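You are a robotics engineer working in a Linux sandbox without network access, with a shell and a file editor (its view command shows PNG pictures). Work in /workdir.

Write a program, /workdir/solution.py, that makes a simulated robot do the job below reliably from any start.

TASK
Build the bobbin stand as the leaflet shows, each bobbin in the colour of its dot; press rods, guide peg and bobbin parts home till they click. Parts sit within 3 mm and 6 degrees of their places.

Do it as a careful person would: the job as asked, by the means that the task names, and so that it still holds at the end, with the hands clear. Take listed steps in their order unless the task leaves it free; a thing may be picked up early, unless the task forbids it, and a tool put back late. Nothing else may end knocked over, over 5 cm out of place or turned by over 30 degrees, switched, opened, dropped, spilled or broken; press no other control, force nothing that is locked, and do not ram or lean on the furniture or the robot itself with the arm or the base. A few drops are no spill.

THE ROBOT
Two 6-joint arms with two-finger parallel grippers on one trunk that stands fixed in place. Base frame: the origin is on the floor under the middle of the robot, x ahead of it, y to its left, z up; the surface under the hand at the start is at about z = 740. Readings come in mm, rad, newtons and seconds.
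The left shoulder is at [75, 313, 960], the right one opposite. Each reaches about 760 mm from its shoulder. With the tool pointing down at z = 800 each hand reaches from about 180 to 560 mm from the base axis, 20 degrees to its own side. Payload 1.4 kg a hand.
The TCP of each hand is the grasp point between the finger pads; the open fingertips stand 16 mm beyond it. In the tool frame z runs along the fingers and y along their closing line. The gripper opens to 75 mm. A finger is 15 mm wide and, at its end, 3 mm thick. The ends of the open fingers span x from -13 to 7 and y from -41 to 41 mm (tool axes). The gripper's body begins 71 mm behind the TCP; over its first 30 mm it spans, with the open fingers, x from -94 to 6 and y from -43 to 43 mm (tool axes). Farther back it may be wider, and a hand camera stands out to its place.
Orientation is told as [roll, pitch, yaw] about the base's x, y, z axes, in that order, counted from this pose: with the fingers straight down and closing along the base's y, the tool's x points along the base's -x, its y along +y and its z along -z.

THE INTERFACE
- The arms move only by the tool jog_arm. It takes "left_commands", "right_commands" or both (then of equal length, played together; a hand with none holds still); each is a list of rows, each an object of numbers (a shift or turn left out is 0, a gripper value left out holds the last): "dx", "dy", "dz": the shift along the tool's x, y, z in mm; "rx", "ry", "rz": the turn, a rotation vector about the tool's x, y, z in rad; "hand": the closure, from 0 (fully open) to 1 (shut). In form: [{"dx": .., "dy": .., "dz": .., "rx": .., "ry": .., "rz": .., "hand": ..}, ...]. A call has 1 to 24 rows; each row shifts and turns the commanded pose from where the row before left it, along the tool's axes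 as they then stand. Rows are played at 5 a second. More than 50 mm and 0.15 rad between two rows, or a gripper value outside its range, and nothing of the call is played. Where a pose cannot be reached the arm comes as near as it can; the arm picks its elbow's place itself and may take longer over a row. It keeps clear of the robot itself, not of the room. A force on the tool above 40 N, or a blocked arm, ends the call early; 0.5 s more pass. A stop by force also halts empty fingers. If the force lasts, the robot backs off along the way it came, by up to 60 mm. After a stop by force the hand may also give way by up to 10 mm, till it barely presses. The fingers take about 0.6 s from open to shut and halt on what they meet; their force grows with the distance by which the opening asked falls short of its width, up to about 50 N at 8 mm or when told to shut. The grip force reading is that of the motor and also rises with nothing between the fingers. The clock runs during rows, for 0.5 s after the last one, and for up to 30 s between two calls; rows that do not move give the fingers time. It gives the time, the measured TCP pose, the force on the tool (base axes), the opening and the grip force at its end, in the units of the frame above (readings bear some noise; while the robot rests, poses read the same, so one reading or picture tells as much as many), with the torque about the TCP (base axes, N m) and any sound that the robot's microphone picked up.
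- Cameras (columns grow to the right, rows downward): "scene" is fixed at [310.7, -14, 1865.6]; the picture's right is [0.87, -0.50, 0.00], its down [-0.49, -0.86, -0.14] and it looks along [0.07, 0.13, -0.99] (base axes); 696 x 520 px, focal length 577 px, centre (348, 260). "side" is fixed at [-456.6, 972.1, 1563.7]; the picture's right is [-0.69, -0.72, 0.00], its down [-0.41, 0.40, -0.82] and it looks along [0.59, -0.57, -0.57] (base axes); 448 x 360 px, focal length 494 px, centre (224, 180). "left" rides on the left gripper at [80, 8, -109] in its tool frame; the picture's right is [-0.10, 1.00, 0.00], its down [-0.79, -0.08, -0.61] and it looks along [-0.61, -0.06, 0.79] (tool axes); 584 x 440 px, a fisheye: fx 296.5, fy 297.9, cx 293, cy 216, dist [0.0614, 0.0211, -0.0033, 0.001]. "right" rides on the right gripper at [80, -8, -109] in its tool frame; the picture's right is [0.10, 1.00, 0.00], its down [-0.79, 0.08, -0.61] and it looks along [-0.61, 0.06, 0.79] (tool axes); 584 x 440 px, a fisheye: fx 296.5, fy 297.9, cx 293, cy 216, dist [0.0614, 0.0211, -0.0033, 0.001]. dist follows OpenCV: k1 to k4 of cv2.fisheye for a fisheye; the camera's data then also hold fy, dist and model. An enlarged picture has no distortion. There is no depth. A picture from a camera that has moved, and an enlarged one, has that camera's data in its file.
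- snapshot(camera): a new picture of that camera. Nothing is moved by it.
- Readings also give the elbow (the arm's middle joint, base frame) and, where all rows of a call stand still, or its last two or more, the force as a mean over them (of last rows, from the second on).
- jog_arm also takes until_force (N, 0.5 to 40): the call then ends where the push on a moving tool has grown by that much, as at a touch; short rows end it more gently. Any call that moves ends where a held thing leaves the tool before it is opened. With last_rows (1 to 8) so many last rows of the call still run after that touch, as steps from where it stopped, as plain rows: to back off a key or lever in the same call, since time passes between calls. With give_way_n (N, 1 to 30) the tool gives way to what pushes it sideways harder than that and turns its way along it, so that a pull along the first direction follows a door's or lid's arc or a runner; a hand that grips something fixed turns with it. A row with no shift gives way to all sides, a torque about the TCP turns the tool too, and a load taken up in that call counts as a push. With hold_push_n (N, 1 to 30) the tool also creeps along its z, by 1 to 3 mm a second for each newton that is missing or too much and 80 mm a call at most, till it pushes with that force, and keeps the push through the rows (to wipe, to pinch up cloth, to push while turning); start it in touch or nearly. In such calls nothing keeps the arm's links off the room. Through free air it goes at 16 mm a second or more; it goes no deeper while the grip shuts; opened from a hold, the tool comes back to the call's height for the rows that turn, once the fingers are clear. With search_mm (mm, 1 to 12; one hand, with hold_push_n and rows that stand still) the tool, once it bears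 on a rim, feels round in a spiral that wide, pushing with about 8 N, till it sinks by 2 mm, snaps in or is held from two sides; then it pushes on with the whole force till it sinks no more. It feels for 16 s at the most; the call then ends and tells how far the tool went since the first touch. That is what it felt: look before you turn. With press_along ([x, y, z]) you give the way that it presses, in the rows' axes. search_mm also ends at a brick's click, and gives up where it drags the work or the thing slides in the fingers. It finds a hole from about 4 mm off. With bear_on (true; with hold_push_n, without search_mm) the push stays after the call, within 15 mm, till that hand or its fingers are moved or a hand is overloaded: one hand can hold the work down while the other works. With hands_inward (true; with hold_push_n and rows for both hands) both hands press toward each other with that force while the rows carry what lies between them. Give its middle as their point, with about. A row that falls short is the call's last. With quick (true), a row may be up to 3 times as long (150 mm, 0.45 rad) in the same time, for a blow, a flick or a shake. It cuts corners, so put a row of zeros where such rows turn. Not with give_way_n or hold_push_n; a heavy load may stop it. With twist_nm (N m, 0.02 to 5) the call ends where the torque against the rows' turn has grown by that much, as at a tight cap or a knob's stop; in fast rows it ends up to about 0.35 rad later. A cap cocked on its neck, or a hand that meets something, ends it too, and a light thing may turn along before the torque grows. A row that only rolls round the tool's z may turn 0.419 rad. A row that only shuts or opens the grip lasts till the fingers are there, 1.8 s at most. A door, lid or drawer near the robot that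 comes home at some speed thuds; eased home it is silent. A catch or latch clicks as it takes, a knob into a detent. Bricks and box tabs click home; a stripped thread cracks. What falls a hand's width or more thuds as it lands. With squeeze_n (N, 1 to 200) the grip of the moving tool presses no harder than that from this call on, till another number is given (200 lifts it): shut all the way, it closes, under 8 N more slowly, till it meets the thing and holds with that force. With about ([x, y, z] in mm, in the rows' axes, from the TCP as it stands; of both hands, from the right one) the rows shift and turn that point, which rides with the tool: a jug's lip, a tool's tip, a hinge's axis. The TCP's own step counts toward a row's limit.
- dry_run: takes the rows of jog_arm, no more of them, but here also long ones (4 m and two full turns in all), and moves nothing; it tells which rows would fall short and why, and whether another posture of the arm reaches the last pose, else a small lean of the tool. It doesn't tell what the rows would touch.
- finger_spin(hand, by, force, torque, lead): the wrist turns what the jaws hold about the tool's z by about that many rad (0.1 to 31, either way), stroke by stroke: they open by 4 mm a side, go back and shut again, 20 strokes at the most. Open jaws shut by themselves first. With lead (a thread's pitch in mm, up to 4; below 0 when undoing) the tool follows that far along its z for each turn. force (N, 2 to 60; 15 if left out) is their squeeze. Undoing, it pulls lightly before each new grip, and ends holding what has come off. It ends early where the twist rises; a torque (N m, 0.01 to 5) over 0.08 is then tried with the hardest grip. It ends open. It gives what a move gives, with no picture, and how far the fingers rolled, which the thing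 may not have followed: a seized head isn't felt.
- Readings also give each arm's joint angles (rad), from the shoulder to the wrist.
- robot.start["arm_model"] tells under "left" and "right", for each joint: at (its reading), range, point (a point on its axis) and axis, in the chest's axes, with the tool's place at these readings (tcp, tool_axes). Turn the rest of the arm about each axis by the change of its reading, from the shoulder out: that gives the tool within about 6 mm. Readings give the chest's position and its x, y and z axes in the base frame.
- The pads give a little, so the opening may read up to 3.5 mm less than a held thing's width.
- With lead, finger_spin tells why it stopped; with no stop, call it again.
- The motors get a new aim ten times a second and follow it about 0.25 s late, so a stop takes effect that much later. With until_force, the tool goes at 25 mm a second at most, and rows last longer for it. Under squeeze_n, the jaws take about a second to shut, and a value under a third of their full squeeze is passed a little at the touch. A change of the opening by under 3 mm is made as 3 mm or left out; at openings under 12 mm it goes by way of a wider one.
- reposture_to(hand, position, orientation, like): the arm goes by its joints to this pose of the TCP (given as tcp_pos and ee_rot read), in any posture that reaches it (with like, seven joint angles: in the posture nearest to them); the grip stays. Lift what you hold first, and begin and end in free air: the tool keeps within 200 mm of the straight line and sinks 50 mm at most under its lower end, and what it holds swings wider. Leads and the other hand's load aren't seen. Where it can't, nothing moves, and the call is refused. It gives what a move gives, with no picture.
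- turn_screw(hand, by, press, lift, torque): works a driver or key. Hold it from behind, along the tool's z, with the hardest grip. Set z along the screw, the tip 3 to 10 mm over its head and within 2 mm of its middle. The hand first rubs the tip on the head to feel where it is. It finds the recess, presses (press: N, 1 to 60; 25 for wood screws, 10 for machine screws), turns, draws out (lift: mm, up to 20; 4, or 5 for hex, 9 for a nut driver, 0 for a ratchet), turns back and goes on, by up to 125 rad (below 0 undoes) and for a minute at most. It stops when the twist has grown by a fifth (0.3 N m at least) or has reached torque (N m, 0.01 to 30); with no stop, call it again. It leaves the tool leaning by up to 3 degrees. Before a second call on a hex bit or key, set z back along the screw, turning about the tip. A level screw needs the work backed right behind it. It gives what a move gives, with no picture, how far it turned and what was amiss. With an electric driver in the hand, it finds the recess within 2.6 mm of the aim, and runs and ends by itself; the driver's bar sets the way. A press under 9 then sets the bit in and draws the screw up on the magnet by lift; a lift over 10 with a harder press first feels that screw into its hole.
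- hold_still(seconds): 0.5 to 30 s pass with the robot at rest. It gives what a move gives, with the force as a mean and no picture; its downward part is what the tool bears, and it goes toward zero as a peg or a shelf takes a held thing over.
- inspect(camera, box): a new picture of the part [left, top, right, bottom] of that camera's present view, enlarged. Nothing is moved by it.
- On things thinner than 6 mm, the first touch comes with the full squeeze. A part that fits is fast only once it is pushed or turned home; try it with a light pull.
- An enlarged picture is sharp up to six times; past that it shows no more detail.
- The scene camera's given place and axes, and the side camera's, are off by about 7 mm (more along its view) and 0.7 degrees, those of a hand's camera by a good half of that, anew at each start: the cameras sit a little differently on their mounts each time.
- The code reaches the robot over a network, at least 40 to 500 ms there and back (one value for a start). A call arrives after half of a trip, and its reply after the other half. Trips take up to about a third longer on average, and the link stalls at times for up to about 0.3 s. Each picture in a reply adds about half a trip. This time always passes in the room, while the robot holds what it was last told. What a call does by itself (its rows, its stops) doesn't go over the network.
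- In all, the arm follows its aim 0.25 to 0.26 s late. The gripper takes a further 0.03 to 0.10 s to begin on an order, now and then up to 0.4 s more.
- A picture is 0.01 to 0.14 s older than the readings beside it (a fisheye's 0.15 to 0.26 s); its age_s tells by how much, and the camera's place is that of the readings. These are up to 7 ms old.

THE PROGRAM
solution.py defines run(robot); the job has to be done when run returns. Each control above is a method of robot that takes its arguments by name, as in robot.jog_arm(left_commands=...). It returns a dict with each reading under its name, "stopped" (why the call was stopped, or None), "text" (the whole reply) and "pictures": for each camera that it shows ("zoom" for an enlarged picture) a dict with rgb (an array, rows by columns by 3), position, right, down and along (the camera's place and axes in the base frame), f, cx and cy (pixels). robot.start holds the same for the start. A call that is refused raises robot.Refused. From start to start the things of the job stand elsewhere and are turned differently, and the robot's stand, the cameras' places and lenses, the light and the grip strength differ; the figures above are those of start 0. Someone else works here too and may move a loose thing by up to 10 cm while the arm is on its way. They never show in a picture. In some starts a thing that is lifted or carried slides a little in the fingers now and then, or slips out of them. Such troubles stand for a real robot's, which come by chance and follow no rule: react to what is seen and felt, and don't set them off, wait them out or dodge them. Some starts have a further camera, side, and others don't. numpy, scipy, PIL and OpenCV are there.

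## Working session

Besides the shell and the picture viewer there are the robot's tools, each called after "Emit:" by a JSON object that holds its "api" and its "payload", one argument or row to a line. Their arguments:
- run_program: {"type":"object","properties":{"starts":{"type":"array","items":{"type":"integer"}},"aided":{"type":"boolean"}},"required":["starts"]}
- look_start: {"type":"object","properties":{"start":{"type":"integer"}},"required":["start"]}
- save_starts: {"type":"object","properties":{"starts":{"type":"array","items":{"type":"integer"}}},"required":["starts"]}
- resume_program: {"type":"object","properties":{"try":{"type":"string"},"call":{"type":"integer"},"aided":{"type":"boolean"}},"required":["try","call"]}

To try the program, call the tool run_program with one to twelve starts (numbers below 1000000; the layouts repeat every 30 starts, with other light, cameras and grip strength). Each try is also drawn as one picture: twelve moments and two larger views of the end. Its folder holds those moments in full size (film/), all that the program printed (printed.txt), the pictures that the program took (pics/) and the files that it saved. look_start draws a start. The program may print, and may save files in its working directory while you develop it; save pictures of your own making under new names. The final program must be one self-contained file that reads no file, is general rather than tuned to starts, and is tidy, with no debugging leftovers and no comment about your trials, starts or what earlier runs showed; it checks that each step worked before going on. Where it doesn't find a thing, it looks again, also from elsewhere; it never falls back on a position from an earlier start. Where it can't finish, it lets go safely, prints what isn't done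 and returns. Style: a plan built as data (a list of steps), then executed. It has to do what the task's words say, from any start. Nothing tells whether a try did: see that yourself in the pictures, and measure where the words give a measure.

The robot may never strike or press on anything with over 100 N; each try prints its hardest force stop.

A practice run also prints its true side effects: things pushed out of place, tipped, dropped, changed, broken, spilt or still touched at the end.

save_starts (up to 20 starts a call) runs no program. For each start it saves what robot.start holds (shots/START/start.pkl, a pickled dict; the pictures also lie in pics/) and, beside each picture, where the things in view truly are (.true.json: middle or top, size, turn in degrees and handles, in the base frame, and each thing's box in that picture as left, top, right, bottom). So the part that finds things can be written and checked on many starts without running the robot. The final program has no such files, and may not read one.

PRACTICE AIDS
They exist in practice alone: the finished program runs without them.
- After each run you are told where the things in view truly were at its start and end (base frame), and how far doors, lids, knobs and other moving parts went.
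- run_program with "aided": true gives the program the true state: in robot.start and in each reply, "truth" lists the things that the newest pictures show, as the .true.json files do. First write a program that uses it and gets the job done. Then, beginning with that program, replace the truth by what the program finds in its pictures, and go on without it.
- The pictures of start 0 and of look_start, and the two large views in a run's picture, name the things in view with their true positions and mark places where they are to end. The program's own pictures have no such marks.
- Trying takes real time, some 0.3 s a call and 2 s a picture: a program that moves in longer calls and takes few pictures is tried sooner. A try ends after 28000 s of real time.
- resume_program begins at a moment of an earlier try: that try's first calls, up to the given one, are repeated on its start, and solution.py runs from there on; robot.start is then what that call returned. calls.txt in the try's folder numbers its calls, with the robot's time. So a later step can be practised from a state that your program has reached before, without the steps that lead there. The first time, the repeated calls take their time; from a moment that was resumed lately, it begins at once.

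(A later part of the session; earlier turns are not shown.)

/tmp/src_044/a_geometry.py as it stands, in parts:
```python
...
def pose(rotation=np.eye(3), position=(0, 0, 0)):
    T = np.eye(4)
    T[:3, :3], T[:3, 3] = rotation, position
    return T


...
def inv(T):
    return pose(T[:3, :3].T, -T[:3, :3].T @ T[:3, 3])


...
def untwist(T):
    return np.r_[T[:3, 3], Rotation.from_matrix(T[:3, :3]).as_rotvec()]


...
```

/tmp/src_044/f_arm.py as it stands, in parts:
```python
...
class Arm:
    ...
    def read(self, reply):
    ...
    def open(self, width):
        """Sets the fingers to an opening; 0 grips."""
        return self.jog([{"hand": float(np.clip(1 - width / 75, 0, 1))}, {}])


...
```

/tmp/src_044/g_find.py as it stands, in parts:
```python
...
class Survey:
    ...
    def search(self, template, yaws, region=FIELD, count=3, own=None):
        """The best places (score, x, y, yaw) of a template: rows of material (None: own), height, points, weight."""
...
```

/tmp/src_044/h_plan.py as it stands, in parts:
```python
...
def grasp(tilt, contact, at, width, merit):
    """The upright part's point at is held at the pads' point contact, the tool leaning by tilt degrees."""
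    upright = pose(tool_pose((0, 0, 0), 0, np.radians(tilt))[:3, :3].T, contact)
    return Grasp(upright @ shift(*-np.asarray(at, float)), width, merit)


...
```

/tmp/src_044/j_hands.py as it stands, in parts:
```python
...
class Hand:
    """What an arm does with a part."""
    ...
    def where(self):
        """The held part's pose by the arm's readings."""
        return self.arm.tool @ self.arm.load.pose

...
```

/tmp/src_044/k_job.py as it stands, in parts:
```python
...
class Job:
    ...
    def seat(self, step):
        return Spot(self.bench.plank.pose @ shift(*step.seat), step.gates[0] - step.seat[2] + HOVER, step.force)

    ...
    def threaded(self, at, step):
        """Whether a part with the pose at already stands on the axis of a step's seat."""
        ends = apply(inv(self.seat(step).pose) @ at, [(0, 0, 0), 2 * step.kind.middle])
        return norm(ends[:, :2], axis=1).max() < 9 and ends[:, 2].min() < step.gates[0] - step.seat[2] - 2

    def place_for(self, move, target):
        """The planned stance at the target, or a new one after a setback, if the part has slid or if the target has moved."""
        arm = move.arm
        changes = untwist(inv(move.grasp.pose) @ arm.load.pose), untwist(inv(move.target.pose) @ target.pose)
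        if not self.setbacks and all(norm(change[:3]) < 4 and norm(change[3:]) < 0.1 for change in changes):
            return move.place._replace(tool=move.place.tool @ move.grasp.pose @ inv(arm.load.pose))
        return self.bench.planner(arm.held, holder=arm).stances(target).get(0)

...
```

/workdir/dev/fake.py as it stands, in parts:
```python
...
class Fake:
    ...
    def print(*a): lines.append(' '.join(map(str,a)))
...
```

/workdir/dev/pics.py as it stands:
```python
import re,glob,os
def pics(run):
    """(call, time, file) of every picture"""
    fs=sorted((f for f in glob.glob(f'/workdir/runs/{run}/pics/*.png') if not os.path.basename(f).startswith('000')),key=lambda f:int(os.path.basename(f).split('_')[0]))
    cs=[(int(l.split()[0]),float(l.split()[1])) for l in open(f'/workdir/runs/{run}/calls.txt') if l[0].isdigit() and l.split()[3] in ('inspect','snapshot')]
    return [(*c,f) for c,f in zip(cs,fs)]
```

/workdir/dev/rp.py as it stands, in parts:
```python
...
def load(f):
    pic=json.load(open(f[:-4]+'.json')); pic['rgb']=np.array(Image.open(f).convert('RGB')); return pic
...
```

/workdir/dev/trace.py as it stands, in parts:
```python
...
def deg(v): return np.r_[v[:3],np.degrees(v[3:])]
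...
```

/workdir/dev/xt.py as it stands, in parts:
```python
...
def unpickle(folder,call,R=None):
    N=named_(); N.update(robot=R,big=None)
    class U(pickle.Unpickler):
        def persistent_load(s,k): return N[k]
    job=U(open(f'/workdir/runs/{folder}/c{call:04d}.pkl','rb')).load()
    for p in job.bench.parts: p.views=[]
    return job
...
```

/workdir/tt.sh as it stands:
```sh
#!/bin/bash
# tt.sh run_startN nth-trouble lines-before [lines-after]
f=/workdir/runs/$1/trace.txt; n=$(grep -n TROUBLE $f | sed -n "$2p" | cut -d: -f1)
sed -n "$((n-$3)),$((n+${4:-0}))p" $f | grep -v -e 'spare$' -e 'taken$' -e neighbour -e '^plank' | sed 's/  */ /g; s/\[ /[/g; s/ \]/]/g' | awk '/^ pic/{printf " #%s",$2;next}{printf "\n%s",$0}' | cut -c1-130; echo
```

View /workdir/runs/044_start96/film.png

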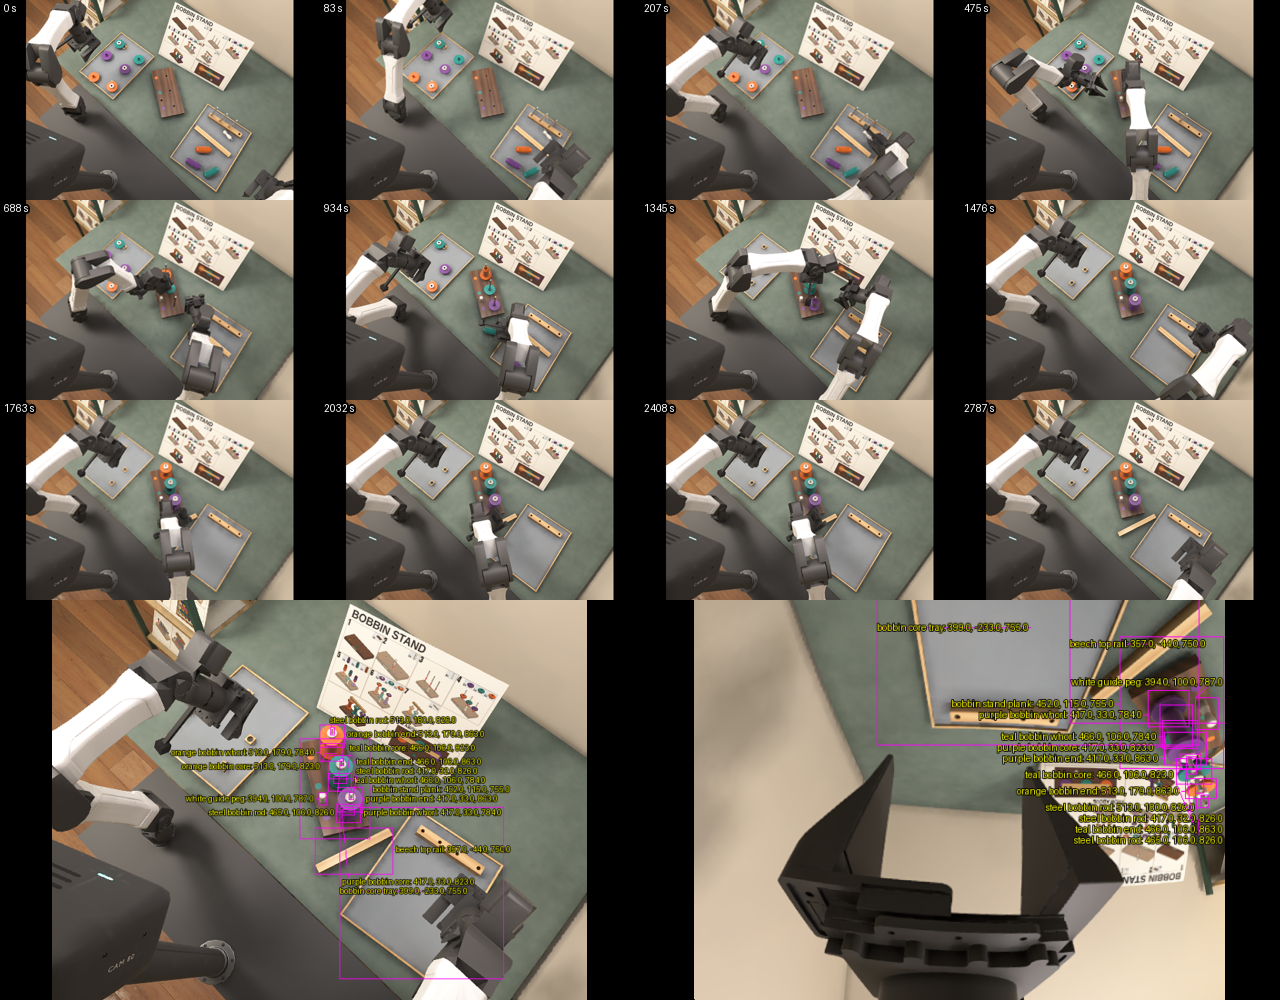

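```bash
cd /workdir && awk '/CHECKPOINT 909/{f=1} f' runs/044_start96/trace.txt | grep -E "examine|===|grip|feel|guess|CHECK|sharpen" | cut -c1-260 | head -48; grep -n -A8 "^def rail_shape" src/b_shapes.py; sed -n 1,75p src/h_plan.py
```

```text
CHECKPOINT 909 cpu 163
  guess rail 0.92 0.95 [ 421.28 -248.29  757.72] 
  guess rail 0.92 0.66 [ 421.94 -273.4   757.95] spare
  guess rail 0.92 0.66 [ 419.29 -222.63  756.5 ] spare
  guess rail 0.92 0.57 [ 419.42 -224.14  755.53] spare
  guess rail 0.92 0.53 [ 420.04 -277.1   754.95] spare
  guess rail 0.92 0.52 [ 417.62 -220.11  754.49] spare
  guess rail 0.92 0.51 [ 420.9  -274.28  757.34] spare
  guess rail 0.76 0.64 [ 422.57 -275.82  760.67] spare
  guess rail 0.92 0.48 [ 421.54 -271.54  756.33] spare
  guess rail 0.69 0.67 [ 419.68 -220.66  755.27] spare
  guess rail 0.76 0.58 [ 414.45 -274.71  770.6 ] spare
  guess rail 0.72 0.61 [ 422.14 -295.69  757.7 ] spare
  guess rail 0.72 0.61 [ 422.15 -283.14  757.84] spare
  guess rail 0.72 0.58 [ 422.44 -307.16  757.82] spare
  guess rail 0.72 0.56 [ 419.58 -278.44  756.34] spare
  guess rod 1.0 0.26 [ 524.9  -308.86  821.78] spare
  guess rail 0.69 0.57 [ 418.62 -205.34  757.66] spare
  guess rail 0.72 0.53 [ 420.62 -270.83  756.43] spare
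  guess rail 0.69 0.56 [ 418.3  -194.62  757.24] spare
  guess rail 0.69 0.56 [ 418.86 -222.17  754.62] spare
  guess rail 0.76 0.48 [ 413.56 -220.8   769.67] spare
  guess rail 0.76 0.48 [ 420.61 -224.28  767.38] spare
  guess rail 0.72 0.5 [ 420.56 -306.84  755.46] spare
  guess rail 0.72 0.5 [ 420.29 -293.71  755.35] spare
  guess rod 1.0 0.22 [ 511.82 -195.69  820.91] spare
  guess rail 0.66 0.56 [ 425.44 -248.57  780.48] spare
  guess rod 1.0 0.2 [ 517.99 -248.47  821.45] spare
  guess rail 0.76 0.44 [ 423.33 -272.66  766.64] spare
  guess rail 0.66 0.53 [ 426.2  -271.61  778.06] spare
  guess rail 0.66 0.53 [ 426.51 -284.34  778.03] spare
  guess rail 0.72 0.46 [ 420.86 -281.64  756.41] spare
  guess rail 0.58 0.6 [ 422.72 -281.    760.78] spare
  guess rod 1.0 0.18 [ 508.22 -149.55  821.55] spare
  guess rail 0.58 0.6 [ 422.78 -291.2   761.08] spare
  guess rail 0.66 0.51 [ 424.92 -222.17  777.68] spare
  guess rail 0.58 0.59 [ 414.61 -281.58  770.56] spare
  guess rail 0.66 0.51 [ 416.69 -247.8   780.63] spare
  guess rail 0.69 0.47 [ 417.77 -202.34  757.54] spare
  guess rail 0.72 0.44 [ 422.12 -307.3   759.09] spare
  guess rail 0.66 0.5 [ 419.14 -262.7   777.96] spare
  guess rail 0.66 0.5 [ 424.22 -262.47  777.68] spare
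  guess rail 0.72 0.43 [ 421.58 -293.51  758.32] spare
  guess rail 0.69 0.47 [ 418.08 -201.27  758.97] spare
  guess rail 0.58 0.57 [ 423.18 -303.39  761.54] spare
  guess rail 0.66 0.48 [ 416.77 -248.87  783.43] spare
  guess rail 0.58 0.56 [ 416.02 -305.15  768.36] spare
  guess rail 0.58 0.56 [ 415.88 -294.62  768.03] spare
127:def rail_shape():
128-    """The edges of its ends and holes count threefold, since they alone tell where it is and which way up."""
129-    shape = Shape().box((-105, -11, 0), (105, 11, 20))
130-    shape.lines += 2 * [(a, b) for a, b in shape.lines if a[0] == b[0]]
131-    for hole in 3 * ROD_HOLES:
132-        shape.circles((4.8, 0), at=(hole[0], 0))
133-    return shape
134-
135-


# ------------------------------------------------------- grasps and stances

ROD_TOP, DISC_MIDDLE = 130.0, 14.0
BACK_OFF, HOVER = 50.0, 30.0
Grasp = namedtuple("Grasp", "pose width merit")
Stance = namedtuple("Stance", "score tool opening")
Move = namedtuple("Move", "score arm grasp pick place target")
# A pose of a part, how far it has to go straight up from there, and the force (N) that presses it if this is its seat.
Spot = namedtuple("Spot", "pose rise force", defaults=(0,))


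class Kind:
    """A sort of part: its shape, how it may be held, and the turns that leave it unchanged.

    lift is how far it has to rise straight up from where it lies, and play is how freely it may roll, pitch and yaw there.
    A part that has righting grasps cannot be taken by the others once it is overturned.
    """

    def __init__(self, name, shape, grasps, righting=(), spins=36, two_ended=False, lift=16, axis=UP, play=(1, 1, 1)):
        self.name, self.shape, self.righting, self.lift, self.axis, self.play = name, shape, righting, lift, axis, play
        self.height = shape.corners[:, 2].max()
        self.middle = UP * self.height / 2
        self.grasps = [g for g in grasps if PALM.gap(apply(g.pose, shape.skin), 9) > 5]
        turns = [flat(0, 0, 0, a) for a in np.arange(spins) * 2 * np.pi / spins]
        self.flip = pose(rot(EX * np.pi), 2 * self.middle)
        self.turns = np.array(turns + [self.flip @ T for T in turns if two_ended])

    def probe(self, at, mm, turn):
        """A body to be aligned with a part that lies within about mm and turn degrees of the pose at."""
        return Body(self.shape, at, spread(mm, np.multiply(turn, self.play), rot(UP * heading(at[:3, 0]))), self.middle)


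def hinged(height, turn):
    """A turn of a part about a point of its axis."""
    return shift(0, 0, height) @ pose(rot(np.asarray(turn, float))) @ shift(0, 0, -height)


def grasp(tilt, contact, at, width, merit):
    """The upright part's point at is held at the pads' point contact, the tool leaning by tilt degrees."""
    upright = pose(tool_pose((0, 0, 0), 0, np.radians(tilt))[:3, :3].T, contact)
    return Grasp(upright @ shift(*-np.asarray(at, float)), width, merit)


def end_grasps(length, contact, merit):
    """Grasps of a lying part between its two ends."""
    return [Grasp(pose(rot(EX * a), contact) @ shift(0, 0, -length / 2), length, merit) for a in (np.pi / 2, -np.pi / 2)]


def tip_drop(tilt, contact):
    """How far the fingertips reach below the contact point of a tool that leans by tilt degrees."""
    down = np.sin(np.radians(tilt)) * EX + np.cos(np.radians(tilt)) * UP
    return ((FINGER.corners - contact) @ down).max()


def boss_grasps(width):
    """Grasps of the boss on top of a disc, with the fingertips just above the disc."""
    contacts = [(tilt, np.array([3.5 if tilt > 25 else 1.0, 0, 13])) for tilt in (-35, -25, -15, 0, 15, 25, 35, 42, 49, 55, 62)]
    return [grasp(tilt, c, UP * (19 + tip_drop(tilt, c)), width, -(tilt / 70) ** 2) for tilt, c in contacts]


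TILTS = (-60, -50, -40, -25, -10, 10, 25, 35, 45, 55, 62, 70)
CROSSWISE = (-120, -105, -90, -75, 80, 90, 105, 120, 130, 140)
ROD_GRASPS = [grasp(t, (0, 0, 4), UP * h, 8, -h / 150 - ((t - 35) / 60) ** 2) for t in TILTS for h in (60, 80, 105, 130)]
ROD_GRASPS += [grasp(t, (x, 0, 13.5), UP * h, 8, -2) for h in (74, 110)
               for t, x in ((62, -3), (70, -3), (90, 1), (-75, 5), (-60, 5), (-50, 5))]
CORE_GRASPS = [grasp(t, (0, 0, 6), UP * h, 33, -((t - 20) / 90) ** 2 - h / 100) for t in TILTS for h in (35, 48)]
CORE_GRASPS += [grasp(t, (0, 0, z), UP * h, 33, -1 - (z + h) / 50) for t in (-75, 80, 90) for z in (6, 11) for h in (35, 56)]
CORE_GRASPS += [grasp(t, (0, 0, 8), UP * h, 33, -2.5) for t in (-150, -125, -100, 110, 135, 160) for h in (22, 35)]
CORE_GRASPS += end_grasps(70, (0, 0, 4), -3)
PEG_GRASPS = [grasp(t, c, UP * (h + tip_drop(t, c)), 18, merit) for t in TILTS for h, merit in ((16, 0), (44, -1))
              for c in [np.array([-4.0, 0, 8] if t > 0 else [1.0, 0, 11])]]
PEG_GRASPS += [grasp(t, (1 + 2 * (t > 110), 0, z), UP * h, 18, merit - (z - 11) / 4)
               for t in CROSSWISE for z in (11, 13.5) for h, merit in ((21, 0), (54, -1))]
```

```bash
cd /workdir && awk '/CHECKPOINT 909/{f=1} f' runs/044_start96/trace.txt | grep -v spare | grep -E "examine|===|grip|feel|guess|CHECK|sharpen" | cut -c1-300 | head -40; sed -n 75,209p src/h_plan.py; ls runs/044_start96/ | grep -i examine | tail -8
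```

```text
CHECKPOINT 909 cpu 163
  guess rail 0.92 0.95 [ 421.28 -248.29  757.72] 
examine rail [0.12 0.09 0.1  0.09 0.13 0.09 0.1  0.1  0.13 0.09 0.08 0.1  0.03 0.06 0.03 0.01 0.1  0.1  0.09 0.08] [-5.63  0.41  4.39  0.06 -7.19  5.04] [ 0.01 -0.12  0.99]
  guess rail 0.92 0.89 [ 361.62 -253.01  756.58] 
examine rail [0.96 0.46 0.63 0.55 0.96 0.49 0.53 0.39 0.72 0.42 0.49 0.44 0.78 0.41 0.51 0.43 0.73 0.4  0.49 0.39] [-0.72 -2.32 -0.27  0.18 -0.46 -0.16] [ 0. -0.  1.]
=== rail right -1.63 45 45 seat 1639.0
sharpen rail 1.0 1.0 159 [0.55 0.   0.07 0.   0.07 0.04]
sharpen rail 1.0 1.0 277 [ 0.5  -0.24  0.02  0.   -0.07  0.11]
grip 21.3 [-0.35 -0.22  0.3 ]
feel 0.97 64 [-0.16  0.83 -0.4  -0.34 -0.07  0.16]
CHECKPOINT 988 cpu 223
CHECKPOINT 994 cpu 224
  guess rail 0.9 0.86 [354.77 -63.14 751.86] 
examine rail [0.62 0.48 0.38 0.57 0.44 0.41 0.33 0.47 0.45 0.41 0.29 0.47 0.53 0.43 0.34 0.48 0.44 0.4  0.35 0.44] [-2.07  2.19  3.92  0.17  2.01 -0.01] [-0.05  0.02  1.  ]
=== rail right -1.1 48 45 seat 1740.1
sharpen rail 0.85 0.84 329 [-2.47  0.08 -0.08  0.15  0.05  0.05]
sharpen rail 0.81 0.84 564 [-1.66 -1.01  1.07 -0.01  0.16  0.01]
grip 21.3 [-0.59 -0.05  0.57]
feel 0.93 123 [-0.93 -0.16 -1.7  -0.21 -0.78 -0.29]
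CHECKPOINT 1032 cpu 253
CHECKPOINT 1037 cpu 253
  guess rail 0.95 0.79 [363.77 -50.31 749.73] 
examine rail [0.59 0.93 0.41 0.54 0.57 0.83 0.39 0.46 0.42 0.66 0.32 0.41 0.44 0.74 0.34 0.47 0.4  0.63 0.26 0.37] [-0.28  9.52 13.42 89.83 -0.58 -0.94] [0. 0. 1.]
=== rail right -1.08 45 45 seat 1828.7
sharpen rail 0.98 0.98 352 [-0.21 -0.06 -0.   -0.32  0.09  0.07]
sharpen rail 0.94 0.96 588 [ 0.65 -0.75 -0.44 -0.02  0.01 -0.07]
grip 21.3 [0.07 0.37 0.01]
feel 0.95 125 [-0.21  0.52 -0.47 -0.32 -0.16  0.16]
CHECKPOINT 1076 cpu 280
CHECKPOINT 1081 cpu 281
  guess rail 0.96 0.79 [358.7  -52.62 750.14] 
examine rail [0.95 0.43 0.53 0.59 0.77 0.4  0.49 0.56 0.67 0.33 0.46 0.44 0.76 0.35 0.47 0.56 0.63 0.32 0.43 0.41] [-0.2   0.25  0.32  0.03 -0.53 -0.04] [0. 0. 1.]
=== rail right -1.08 45 45 seat 1913.2
sharpen rail 1.0 1.0 246 [-0.09  0.05  0.1   0.09 -0.01  0.07]
sharpen rail 0.96 0.99 470 [ 0.38 -0.    0.19  0.07  0.03  0.02]
grip 21.3 [-0.11 -0.02  0.29]
feel 0.95 128 [-0.04  0.18 -0.07 -0.1  -0.1   0.1 ]
CHECKPOINT 1121 cpu 303
CHECKPOINT 1126 cpu 304
  guess rail 0.96 0.79 [358.63 -53.83 750.05] 
               for t in CROSSWISE for z in (11, 13.5) for h, merit in ((21, 0), (54, -1))]
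PEG_GRASPS += end_grasps(61, (1, 0, 10), -1.5) + end_grasps(61, (3, 0, 12), -2)
RIM_GRASPS = [grasp(t, (1, 0, 9), UP * DISC_MIDDLE, 60, 0) for t in range(90, 271, 9)]
RAIL_GRASPS = [grasp(t, (1, 0, 8), (x, 0, 3 + tip_drop(t, (1, 0, 8))), 22, -(x / 70) ** 2 - (t / 70) ** 2)
               for t in (-35, -20, 0, 15, 30, 45, 55) for x in range(-88, 89, 22)]
ROLLS = [hinged(10, EX * roll) for roll in degrees(0, 360, 90)]
ROLLED_GRASPS = [Grasp(g.pose @ roll, width, g.merit) for g in RAIL_GRASPS if g.merit > -0.6
                 for roll, width in zip(ROLLS[1:], (20, 22, 20))]

PEG_KIND = Kind("guide peg", PEG, PEG_GRASPS)
ROD_KIND = Kind("rod", ROD, ROD_GRASPS, two_ended=True, lift=66)
WHORL_KIND = Kind("whorl", WHORL, boss_grasps(15.6), RIM_GRASPS)
CORE_KIND = Kind("core", CORE, CORE_GRASPS)
END_KIND = Kind("end", END, boss_grasps(24.4), RIM_GRASPS, lift=22)
RAIL_KIND = Kind("rail", RAIL, RAIL_GRASPS, ROLLED_GRASPS, spins=2, axis=EX, play=(0.05, 0.4, 0.6))


class Planner:
    """Finds how a part gets from where it lies to its seat, by way of a resting place if need be."""

    def __init__(self, bench, clutter, kind, holds):
        self.bench, self.clutter, self.kind, self.holds = bench, clutter, kind, holds

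    def stance(self, arm, hold, spot):
        """The best way for an arm to hold a part at a spot, or None."""
        tools = spot.pose @ self.kind.turns @ inv(hold.pose)
        leans = np.abs(tools[:, 2, 1])
        gaps = (tools[:, 2, :3] @ fingers(FINGER.corners, hold.width).T).min(1) + tools[:, 2, 3] - self.clutter.floor
        possible = (leans < (0.9 if self.kind is RAIL_KIND else 0.6)) & (gaps > 0)
        if not possible.any():
            return None
        tools, leans, gaps = tools[possible], leans[possible], gaps[possible]
        lifts = np.linspace(0, spot.rise, int(spot.rise / 25) + 2)
        paths = np.stack([shift(0, 0, up) @ tools for up in lifts] + [tools @ shift(0, 0, -BACK_OFF * k) for k in (0.5, 1)], 1)
        postures = arm.model.rough(paths)
        room = leeway(postures).min(1)
        wring = np.nan_to_num((postures[:, 0, 4] - np.pi / 2) ** 2 + 0.3 * postures[:, 0, 5] ** 2)
        hopes = 6 * np.minimum(room - 0.35, 0) - 0.3 * wring - 8 * leans ** 2
        for flop in self.bench.flops:
            hopes -= 1.5 * np.exp(-(((tools - flop) / (0.5, 0.5, 0.5, 40)) ** 2).sum((1, 2)))
        best = None
        for i in sorted(np.flatnonzero(room > 0.06), key=lambda i: -hopes[i]):
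            for spare, cost in ((24, 0), (14, 0.3), (8, 0.8)):
                if best and hopes[i] - cost <= best.score:
                    break
                opening = min(hold.width + spare, 75)
                slack = 6.0 * (gaps[i] - leans[i] * (opening - hold.width) / 2 > -1)
                for k, T in enumerate(paths[i]):
                    if slack > 0:
                        slack = self.clutter.slack(arm.model, T, hold.width if 0 < k < len(lifts) else opening, enough=slack, graze=9)
                score = hopes[i] - cost - 1.5 * (1 - slack / 6) ** 2
                if slack > 0 and spot.force:
                    score -= ramp(self.bench.room_to_press(arm, tools[i], hold.pose[:3, 3], 0.85 * spot.force), 3, -15) * 2
                    score -= ramp(arm.model.give(postures[i, 0], hold.pose[:3, 3], 0.7 * spot.force), 210, 290) * 1.5
                if slack > 0 and (not best or score > best.score):
                    best = Stance(score, tools[i], opening)
        return best

    def stances(self, spot, among=None):
        """The stance for each of the holds that has one at a spot."""
        lowest = apply(spot.pose, self.kind.shape.corners)[:, 2].min()
        self.clutter.floor = min(self.bench.support(apply(spot.pose, self.kind.middle)[:2]), TRAY, lowest)
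        found = {i: self.stance(*self.holds[i], spot) for i in (range(len(self.holds)) if among is None else among)}
        return {i: s for i, s in found.items() if s}

    def ease(self, stances):
        return max((s.score + self.holds[i][1].merit for i, s in stances.items()), default=-np.inf)

    def move(self, picks, places, target):
        moves = [Move(self.holds[i][1].merit + picks[i].score + places[i].score, *self.holds[i], picks[i], places[i], target)
                 for i in picks.keys() & places.keys()]
        return max(moves, key=lambda m: m.score, default=None)

    def direct(self, picks, target):
        return self.move(picks, self.stances(target, picks), target)

    def to_rest(self, picks, rests):
        """The best move to one of the first resting places that can be reached, or None; upright and low is best."""
        moves = filter(None, (self.direct(picks, rest) for rest in rests))
        return max(itertools.islice(moves, 16), default=None,
                   key=lambda m: m.score + 5 * m.target.pose[2, 2] - m.target.pose[2, 3] / 12)

    def by_rest(self, picks, seat, rests):
        """The move to the best resting place, scored with the move from there to the seat, or None."""
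        places, best = self.stances(seat), None
        if not (picks and places):
            return None
        ideal = self.ease(picks) + self.ease(places)
        for count, rest in enumerate(rests):
            if best and best.score > ideal - 0.5 - count / 10:
                break
            first = self.direct(picks, rest)
            second = first and self.direct(places, rest)
            if second and (not best or first.score + second.score > best.score):
                best = first._replace(score=first.score + second.score)
        return best

    def first_move(self, picks, seat, rests):
        """The first move on the best way to the seat, or None."""
        move = self.direct(picks, seat)
        if move and move.score > -4.5:
            return move
        detour = self.by_rest(picks, seat, rests)
        return detour if not move or detour and detour.score - 1 > move.score else move


def viewpoints(arm, target, distances, elevations, count=4000):
    """Tool poses within easy reach whose camera looks past the fingers at the target."""
    low, high = np.transpose([distances, np.radians(elevations), (-np.pi, np.pi), (0.08, 0.36), (-0.35, 0.35)])
    distance, elevation, azimuth, above, aside = np.random.default_rng(0).uniform(low, high, (count, 5)).T
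    sight = np.c_[np.cos(elevation) * np.cos(azimuth), np.cos(elevation) * np.sin(azimuth), -np.sin(elevation)]
    angles = np.c_[azimuth + aside, elevation + above - np.pi / 2]
    tools = np.tile(np.eye(4), (count, 1, 1))
    tools[:, :3, :3] = Rotation.from_euler("ZY", angles).as_matrix() @ FINGERS_DOWN
    tools[:, :3, 3] = target - sight * distance[:, None] - tools[:, :3, :3] @ arm.model.mount[:3, 3]
    return tools[leeway(arm.model.rough(tools)) > 0.2]


def parking(arm):
    """Tool poses on an arm's own side, the handiest first."""
    spots = itertools.product((310, 230), (310, 390, 470), (1010, 1100, 1190), (0, 0.6, 1.2), (0.45, 1.0))
    tools = np.array([tool_pose((x, y * arm.side, z), yaw * arm.side, tilt) for x, y, z, yaw, tilt in spots])
    postures = arm.model.rough(tools)
    order = np.argsort(norm(postures - postures[0], axis=1))
    return tools[order][leeway(postures[order]) > 0.15]


def in_sight(arm, T, points, bodies=()):
    """Which of the points the hand's camera sees with the tool at T."""
    camera = T @ arm.model.mount
    seen = arm.lens.shows(arm.lens.project(points, camera), 15)
    for body in (Body(gripper_shape(round(arm.width)), T), *bodies):
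        if seen.any():
            seen &= ~body.hides(camera[:3, 3], points, 1.0)
    return seen
v145_examine.jpg
v150_examine.jpg
v155_examine.jpg
v160_examine.jpg
v165_examine.jpg
v170_examine.jpg
v175_examine.jpg
v180_examine.jpg
```

```bash
cd /workdir && awk '/CHECKPOINT 988/{f=1} f' runs/044_start96/trace.txt | head -14 | cut -c1-200; sed -n 978,1000p runs/044_start96/calls.txt | cut -c1-200; cat > dev/t78.py <<'E'
exec(open('dev/rp.py').read())
for call in (909,988,1032,1076):
    job=unpickle('044_start96',call); b=job.bench
    step,part,move=job.errand; arm=move.arm
    print(call,job.setbacks,deg(untwist(inv(move.grasp.pose)@arm.load.pose)),deg(untwist(inv(move.target.pose)@job.seat(step).pose)),move.target.force)
    print(job.threaded(Hand(b,arm).where(),step), job.place_for(move,job.seat(step)), part.pose[:3,3], len(b.flops))
E
python dev/t78.py
```

```text
CHECKPOINT 988 cpu 223
  followed [ 3. -5.  2. -8. -2. -1.]
CHECKPOINT 994 cpu 224
plank 0.94 100
  plank moved by 0.17
  followed [ 1.  6.  2.  1. -2. -0.]
  followed [-4. -3. -2.  5. -1. -3.]
  followed [ 3. -5.  4. -1.  6.  8.]
  followed [ 1. -1. -5.  0. -4. -0.]
  followed [ 2.  2. -2. -1. -1. -1.]
  followed [-2. -7.  5.  4. -1. -1.]
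  followed [-1.  8.  4. -2.  2. -1.]
tray 1.09 0.79 396.0 -240.0 276.0
  guess rail 0.9 0.86 [354.77 -63.14 751.86] 
978 1648.0 s snapshot
979 1648.3 s inspect
980 1649.6 s jog_arm
981 1649.8 s inspect
982 1651.1 s jog_arm
983 1652.0 s jog_arm
984 1652.9 s jog_arm
985 1653.8 s jog_arm
986 1655.3 s jog_arm
987 1656.8 s jog_arm
988 1657.1 s inspect
989 1664.2 s jog_arm
990 1666.4 s jog_arm
991 1668.3 s jog_arm
992 1669.6 s jog_arm
993 1671.3 s jog_arm
994 1672.8 s jog_arm
995 1673.0 s snapshot
996 1674.7 s jog_arm
997 1679.3 s jog_arm
998 1679.6 s snapshot
999 1682.2 s jog_arm
1000 1682.4 s snapshot
909 0 [-0.92 -0.19  0.83  0.09  0.36 -0.36] [0. 0. 0. 0. 0. 0.] 10
False Stance(score=np.float64(-0.32671571513109077), tool=array([[ -0.47,  -0.84,   0.28, 450.81],
       [ -0.72,   0.54,   0.42,  78.95],
       [ -0.51,  -0.  ,  -0.86, 907.37],
       [  0.  ,   0.  ,   0.  ,   1.  ]]), opening=46) [ 410.95 -229.7   746.56] 0
988 0 [-52.41  -0.52   0.91  -1.3   -0.05   0.19] [0. 0. 0. 0. 0. 0.] 10
False None [ 363.91 -251.51  745.88] 1
1032 0 [-66.27  -0.27   1.14   1.01  -0.98   0.4 ] [0. 0. 0. 0. 0. 0.] 10
False None [356.08 -63.21 746.1 ] 1
1076 0 [-64.25  -1.06   0.9   -2.02   0.01   0.33] [0. 0. 0. 0. 0. 0.] 10
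False None [363.66 -52.95 739.87] 1
```

```bash
cd /workdir && grep -H -B1 "slides" runs/044_start*/trace.txt | grep -B1 -E "slides \[[^]]*\]" | grep -v "^--" | awk '{print}' | python -c "
import sys,re
L=[l.rstrip() for l in sys.stdin]
import numpy as np
for a,b in zip(L,L[1:]):
    m=re.search(r'slides \[([^\]]*)\]',b)
    if m:
        v=np.array([float(x) for x in m.group(1).split()])
        if v[1:].max()>v[0]*0.9: print(a[9:110],'|',v.astype(int).tolist())
" | cut -c1-260; grep -c slides runs/044_start*/trace.txt | tr '\n' ' '
```

```text
start100/trace.txt-feel 0.81 67 [ 0.04 -0.86  0.88  0.15  0.14  0.04] | [34, 38, 38, 28, 26, 23, 25, 21]
start103/trace.txt-feel 0.68 171 [ 2.7  -0.1   3.68  0.02 -0.51 -0.05] | [65, 18, 21, 32, 14, 36, -4, -3, -14, 17, 15, 47, 38, 58, 83, 56, 61, 65, 66, 97, 96]
start103/trace.txt-feel 0.94 260 [-0.22 -1.25 -0.1   0.26  0.04 -0.56] | [166, 155, 156, 149, 137, 135, 114, 114, 107, 93, 49, 166, 141, 78, 148, 163, 164, 165, 168, 164, 190]
start103/trace.txt-feel 0.96 69 [ 0.15 -0.35 -0.18 -0.24  0.01 -0.17] | [45, 42, 37, 36, 36, 36, 28, 16, 18, 19, 11, 43, 43, 37, 33, 31, 36, 42, 39, 32, 32]
start103/trace.txt-feel 0.89 71 [ 0.45 -0.02  0.69 -0.09 -2.6  -0.06] | [42, 30, 25, 35, 34, 31, 29, 21, 16, 15, 13, 40, 45, 41, 29, 33, 39, 39, 28, 28, 30]
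start103/trace.txt-  followed [-6.  1. -7.  1. -6.  0.] | [252, 284, 279, 280, 181, 181, 190, 166, 179, 143, 110, 183, 168, 175, 177, 143, 155, 152, 168, 174, 129]
start105/trace.txt-feel 1.0 80 [ 0.01 -0.84 -0.91 -0.1  -0.4   0.1 ] | [56, 46, 41, 36, 29, 26, 25, 18, 12, 11, 10, 50, 53, 56, 48, 45, 44, 41, 40, 37, 34]
start107/trace.txt-watch 1.15 0 [461.31  80.38 877.15] | [77, 68, 71, 54, 47, 39, 38, 32]
start107/trace.txt-  offset [[-1.28 -3.82 50.9 ]] [0.59 0.7 ] | [83, 79, 72, 69, 64, 58, 52, 50]
start107/trace.txt-feel 0.09 218 [ 2.47  0.46 -2.18 -0.48 -3.62  0.29] | [-48, -49, -37, -19, -45, -47, -35]
start107/trace.txt-feel 0.17 212 [  3.23   0.19  -3.3   -0.71 -13.24   0.53] | [-40, -34, -43, -40]
start107/trace.txt-  followed [ 1. -2. -4.  5. -4. -6.] | [-53, -52, -45, -49]
start107/trace.txt-feel 0.12 218 [ 7.81  0.48 -6.58 -0.92 -8.43  0.72] | [-45, -33, -41, -41]
start107/trace.txt-   pic 72 | [-48, -46, -42, -60]
start107/trace.txt-feel 0.18 211 [  6.94   0.43 -10.47  -0.83   6.53   1.28] | [-39, -29, -42, -45]
start107/trace.txt-feel 0.94 190 [-0.04 -0.03  0.01  0.02 -0.04 -0.01] | [121, 58, 61, 47, 47, 47, 41, 36, 36, 33, 26, 91, 86, 77, 79, 78, 83, 81, 92, 111, 111]
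start91/trace.txt-feel 0.99 140 [-0.89 -2.45 -0.7   0.24  0.01  0.18] | [97, 78, 77, 44, 52, 48, 49, 43, 38, 36, 39, 85, 72, 73, 72, 82, 71, 90, 86, 77, 75]
start91/trace.txt-feel 0.96 136 [ 0.4  -0.07 -0.3   0.1   0.   -0.02] | [89, 56, 53, 51, 48, 28, 20, 19, 23, 14, 26, 80, 68, 61, 59, 66, 67, 65, 74, 84, 98]
start91/trace.txt-  followed [ 5. -1. -5.  5.  0. -2.] | [186, 134, 134, 137, 140, 146, 151, 172, 162, 176, 244, 127, 126, 151, 141, 113, 111, 142, 147, 138, 107]
start93/trace.txt-feel 0.99 92 [-0.26  0.   -0.04  0.03  0.64  0.06] | [63, 36, 33, 25, 24, 22, 14, 11, 10, 7, 8, 31, 33, 41, 41, 42, 42, 41, 41, 41, 58]
start96/trace.txt-feel 0.97 64 [-0.16  0.83 -0.4  -0.34 -0.07  0.16] | [43, 36, 33, 24, 15, 14, 13, 10, 11, 11, 7, 42, 47, 43, 43, 42, 49, 54, 60, 58, 52]
start96/trace.txt-feel 0.93 123 [-0.93 -0.16 -1.7  -0.21 -0.78 -0.29] | [78, 35, 38, 12, 11, 6, 2, 7, 6, 5, 3, 64, 45, 53, 50, 51, 64, 67, 57, 68, 89]
start96/trace.txt-feel 0.95 125 [-0.21  0.52 -0.47 -0.32 -0.16  0.16] | [81, 35, 31, 16, 8, 5, 4, 3, 10, 9, 6, 65, 60, 48, 53, 57, 60, 64, 73, 80, 102]
start96/trace.txt-feel 0.95 128 [-0.04  0.18 -0.07 -0.1  -0.1   0.1 ] | [84, 40, 40, 21, 13, 10, 6, 12, 10, 9, 6, 66, 52, 53, 53, 55, 59, 68, 68, 79, 88]
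start96/trace.txt-feel 0.93 124 [-0.15  1.18 -0.13 -0.64 -0.02  0.19] | [78, 37, 40, 16, 10, 8, 10, 10, 8, 10, 6, 64, 47, 47, 53, 54, 58, 60, 62, 84, 97]
start96/trace.txt-feel 0.93 125 [ 0.19  0.03 -0.66 -0.03 -0.12  0.13] | [79, 40, 26, 19, 9, 10, 12, 13, 9, 7, 6, 66, 49, 49, 55, 56, 64, 66, 68, 74, 86]
start96/trace.txt-feel 0.93 126 [ 0.15  0.26 -0.17  0.28 -0.04 -0.24] | [79, 39, 43, 14, 11, 8, 5, 5, 11, 8, 7, 67, 63, 52, 53, 56, 60, 67, 79, 85, 102]
start96/trace.txt-feel 0.92 116 [-0.59  0.56 -0.07 -0.35 -0.14  0.09] | [72, 39, 39, 17, 12, 7, 6, -1, 11, 9, 6, 65, 52, 55, 52, 56, 58, 66, 72, 85, 89]
start96/trace.txt-feel 0.93 132 [-0.13  0.23  0.06  0.17  0.02 -0.36] | [83, 39, 40, 21, 14, 12, 8, 12, 11, 9, 7, 65, 56, 49, 58, 61, 64, 61, 64, 84, 97]
start96/trace.txt-feel 0.95 129 [ 0.56  1.37 -0.3  -1.02  0.13  0.26] | [84, 37, 43, 13, 10, 8, 6, 6, 7, 7, 6, 68, 52, 50, 54, 64, 69, 63, 73, 87, 83]
start96/trace.txt-feel 0.91 127 [-0.01  0.2  -0.38 -0.42 -0.15  0.32] | [77, 40, 35, 21, 7, 8, 9, 5, 10, 10, 7, 67, 63, 46, 53, 57, 62, 65, 67, 99, 104]
start96/trace.txt-feel 0.98 130 [-0.38 -0.03  0.06  0.28 -0.04 -0.42] | [88, 35, 39, 14, 13, 8, 7, 14, 11, 7, 5, 65, 56, 58, 54, 57, 64, 70, 64, 88, 99]
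start96/trace.txt-feel 0.92 117 [-0.04 -1.02 -0.12  0.13 -0.02  0.13] | [73, 34, 23, 16, 8, 7, 2, 1, 10, 7, 6, 63, 46, 48, 49, 56, 60, 59, 67, 83, 81]
runs/044_start100/trace.txt:38 runs/044_start102/trace.txt:37 runs/044_start103/trace.txt:45 runs/044_start105/trace.txt:39 runs/044_start107/trace.txt:57 runs/044_start108/trace.txt:40 runs/044_start91/trace.txt:37 runs/044_start93/trace.txt:40 runs/044_start94/trace.txt:40 runs/044_start95/trace.txt:39 runs/044_start96/trace.txt:48 runs/044_start98/trace.txt:38 
```

```bash
cd /workdir; grep -l "slid" dev/t*.py; cat dev/t73.py; sed -n 60,171p src/c_vision.py
```

```text
exec(open('dev/rp.py').read())
out=[]
for folder,call in (('042_start61',615),('042_start64',790),('042_start68',None),('042_start65',497)):
    if call is None:
        L=open(f'runs/{folder}/trace.txt').read().split('\n'); i=next(i for i,l in enumerate(L) if 'rail is not to be seen in' in l)
        call=int([l for l in L[:i] if l.startswith('CHECKPOINT')][-1].split()[1])
    job=unpickle(folder,call); b=job.bench; arm=next(a for a in b.arms if a.held)
    P=[f for c,t,f in pics(folder) if c>call]; i=next(i for i,f in enumerate(P) if f.endswith(arm.name+'.png'))
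    v=view_of(job,folder,P[i],arm.name); z=view_of(job,folder,P[i+1],arm.name)
    arm.look=lambda pts=None: v if pts is None else z
    h=Hand(b,arm); t0=time.process_time(); LINE.clear(); at=h.grope(); best=h.inspect(at); print(folder,str(arm.held),round(time.process_time()-t0,1),*LINE,sep='\n  ')
    out+=[(v,[Body(best.shape,at,1)]),(z,[best])]
ims(out,cols=4)


def spread(mm, degrees, axes=np.eye(3)):
    both = np.kron(np.eye(2), axes)
    return both @ np.diag(np.r_[np.ones(3) * mm, np.radians(np.ones(3) * degrees)] ** 2) @ both.T


FIXED = spread(0, 0)


def visible_edges(view, body, others):
    """The body's edge points in sight: places, pixels, normals, and normal pixels per mm."""
    eye = view.camera[:3, 3]
    local_eye = apply(inv(body.pose), eye)
    step = np.clip(7 * norm(local_eye) / view.focal[0], 1.2, 6)
    points, tangents = body.shape.edges(local_eye, step)
    keep = ~body.shape.hides(local_eye, points, -0.15)
    points, tangents = apply(body.pose, points[keep]), tangents[keep] @ body.pose[:3, :3].T
    keep = view.shows(view.project(points)) & (norm(np.cross(tangents, unit(points - eye)), axis=1) > 0.15)
    for other in (*view.hands, *others):
        if other is not body and keep.any():
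            keep[keep] = ~other.hides(eye, points[keep], 0.3)
    points, tangents = points[keep], tangents[keep]
    pixels = view.project(points)
    slopes = np.stack([view.project(points + 0.01 * e) - pixels for e in np.eye(3)], -1) / 0.01
    normals = unit(np.einsum("nij,nj->ni", slopes, tangents))[:, ::-1] * [1, -1]
    return points, pixels, normals, np.einsum("ni,nij->nj", normals, slopes)


def edge_peaks(strength):
    """Sub-pixel places of the peaks in each row of strength, and their weights (0 elsewhere)."""
    a, b, c = strength[:, :-2], strength[:, 1:-1], strength[:, 2:]
    places = (np.arange(b.shape[1]) - (b.shape[1] - 1) / 2) / 2
    places = places + 0.25 * np.clip((a - c) / np.minimum(a - 2 * b + c, -1e-6), -1, 1)
    nearby = cv2.dilate(b, np.ones((1, 17)))
    return places, ((b >= a) & (b > c)) * b ** 2 / (b ** 2 + 7.0 ** 2) * np.sqrt(b / (nearby + 1e-6))


def best_guess(slopes, weights, mean, covariance, rng):
    """A random search, narrowing step by step, for the shift that lays most points on edges."""
    prior, middle, rows = np.linalg.inv(covariance), (weights.shape[1] - 1) / 2, np.arange(len(slopes))
    centres, scatter = mean[None], covariance
    for _ in range(7):
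        width = np.clip(0.5 * np.sqrt(np.median(np.einsum("ni,ij,nj->n", slopes, scatter, slopes))), 1, 12)
        kernel = np.exp(-0.5 * (np.arange(-int(2 * width), int(2 * width) + 1) / width) ** 2)
        padded = np.pad(weights, ((0, 0), (len(kernel) // 2,) * 2))
        score = np.max([k * padded[:, i:i + weights.shape[1]] for i, k in enumerate(kernel)], 0)
        tries = rng.multivariate_normal(0 * mean, scatter, 1200) + centres[rng.integers(len(centres), size=1200)]
        index = np.clip(np.rint(2 * tries @ slopes.T + middle).astype(int), 0, weights.shape[1] - 1)
        merit = score[rows, index].sum(1) - 0.7 * np.einsum("ni,ij,nj->n", tries - mean, prior, tries - mean)
        centres = tries[np.argsort(-merit)[:40]]
        scatter = 0.15 * np.cov(centres.T) + 0.15 * scatter
    return centres[0]


def align(views, bodies, loose=(), reaches=(12, 4, 2, 2), search=False):
    """Moves the bodies that have a spread until their edges lie on those in the pictures.

    Bodies without a spread only hide things, and FIXED ones serve as landmarks. loose lists
    (views, spread) of cameras that may move too. Sets each body's match (the share of its edges
    that were found) and its covariance.
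    """
    shown = sorted((b for b in bodies if b.spread is not None), key=lambda b: b.spread is FIXED)
    free = [b for b in shown if b.spread is not FIXED]
    spreads = [b.spread for b in free] + [s for _, s in loose]
    n = 6 * len(spreads)
    covariance, total = np.zeros((n, n)), np.zeros(n)
    for i, s in enumerate(spreads):
        covariance[6 * i:6 * i + 6, 6 * i:6 * i + 6] = s
    prior = np.linalg.inv(covariance)
    for stage, reach in enumerate(reaches):
        pivots = [apply(b.pose, b.pivot) for b in free] + [group[0].camera[:3, 3] for group, _ in loose]
        slopes, strength, owner = [], [], []
        for view, (i, body) in itertools.product(views, enumerate(shown)):
            points, pixels, normals, gain = visible_edges(view, body, bodies)
            if len(points):
                block = np.zeros((len(points), n))
                movers = [(i, 1)] * (i < len(free)) + [(len(free) + k, -1) for k, (group, _) in enumerate(loose) if view in group]
                for k, sign in movers:
                    block[:, 6 * k:6 * k + 6] = sign * np.c_[gain, np.cross(points - pivots[k], gain)]
                slopes.append(block)
                strength.append(view.contrast(pixels, normals, reach))
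                owner += [i] * len(points)
        if len(owner) < 12:
            for body in shown:
                body.match = body.seen = 0.0
            return
        slopes, owner = np.vstack(slopes), np.array(owner)
        places, weights = edge_peaks(np.vstack(strength))
        x, rows, widths = np.zeros(n), np.arange(len(owner)), np.geomspace(reach / 1.5, max(reach / 8, 0.4), 6)
        if search and stage == 0:
            thin = slice(None, None, len(owner) // 400 + 1)
            x = best_guess(slopes[thin], weights[thin], -total, covariance, np.random.default_rng(0))
            widths = (2, 1.5, 1)
        for width in widths:
            like = weights / (1 + ((places - (slopes @ x)[:, None]) / width) ** 2) ** 2
            pick = like.argmax(1)
            w = 0.3 * like[rows, pick] / width ** 2
            information = slopes.T @ (slopes * w[:, None]) + prior
            x = np.linalg.solve(information, slopes.T @ (w * places[rows, pick]) - prior @ total)
        total += x
        moves = [shift(*p) @ twist(v) @ shift(*-p) for p, v in zip(pivots, x.reshape(-1, 6))]
        for body, move in zip(free, moves):
            body.pose = move @ body.pose
        for (group, _), move in zip(loose, moves[len(free):]):
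            for view in group:
                view.camera = move @ view.camera
    hit = (np.abs(places[rows, pick] - slopes @ x) < 1.0) & (weights[rows, pick] > 0.3)
    for i, body in enumerate(shown):
        body.seen = (owner == i).sum()
        body.match = hit[owner == i].sum() / max(body.seen, 1)
        body.covariance = np.linalg.inv(information)[6 * i:6 * i + 6, 6 * i:6 * i + 6]
```

```bash
cd /workdir && ./tt.sh 044_start107 1 28 4 | cut -c1-200; ls runs/044_start107 | grep -E "^v.*(feel|measure)" | sed -n 45,75p | tr '\n' ' '
```

```text
CHECKPOINT 466 cpu 79
 followed [-5. -5. 6. -12. -3. 2.]
feel 0.11 220 [1.9 0.71 -1.56 -0.48 1.08 0.28]
feel 0.18 218 [7.97 0.57 -6.6 -0.99 -7.24 0.78]
 slides [-41. -43. -41. -41.] #62
grope [9. 7. 5. 2. 0. 0.] [19.1 -0.14 -14.98 0.36 -1.97 -0.57]
feel 0.26 230 [19.17 0.06 -15.36 0.84 -4.81 -0.79]
feel 0.25 229 [19.06 0.05 -15.22 0.75 -5.78 -0.71]
 slides [-9. -46. -41. -42.] #63
watch 0.8 133 [570.07 122.32 976.26]
 followed [2. -4. 4. -10. -3. 8.]
 slides [-7. -57. -59. -60.]
measure 0.28 324 0.95 103 [-1.4 2. -1.2 -0.1 0.2 0.2] [-1.7 -0.6 0.2 0.1 -0.2 -0.1] #64
feel 0.14 214 [2.19 0.39 -1.97 -1.08 0.64 1.47]
feel 0.18 216 [7. 0.64 -6.09 -1.17 -10.54 0.84]
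 slides [-33. -44. -46. -37.] #65
grope [14. 9. 2. 2. -1. -1.] [19. -0.05 -15.02 0.31 -2.73 -0.38]
feel 0.25 230 [18.77 0.19 -15.01 0.78 -5.4 -0.56]
feel 0.26 228 [18.83 0.1 -15.03 0.79 -5.78 -0.68]
 slides [-12. -52. -41. -50.] #66
 slides [-25. -53. -61. -60.]
measure 0.22 326 0.96 103 [-1.4 2. -1. -0. 0.2 0.2] [-1.6 -0.7 0.2 0.2 -0.2 -0.] #67
TROUBLE the purple core is not to be seen in the fingers
 followed [-1. 3. -3. 2. 2. -1.]
 plank moved by 2.24
 followed [1. 6. -8. 15. 8. 6.]

v067_measure.jpg v068_feel.jpg v069_feel.jpg v070_measure.jpg v071_feel.jpg v072_feel.jpg v073_measure.jpg v074_feel.jpg v075_feel.jpg v076_measure.jpg v077_feel.jpg v078_feel.jpg v079_measure.jpg v085_feel.jpg v086_feel.jpg v087_measure.jpg v088_measure.jpg v089_measure.jpg v093_feel.jpg v094_feel.jpg v095_measure.jpg v096_measure.jpg v097_measure.jpg v101_feel.jpg v104_feel.jpg v105_feel.jpg v106_measure.jpg v107_measure.jpg v108_measure.jpg v111_feel.jpg v112_feel.jpg 
```

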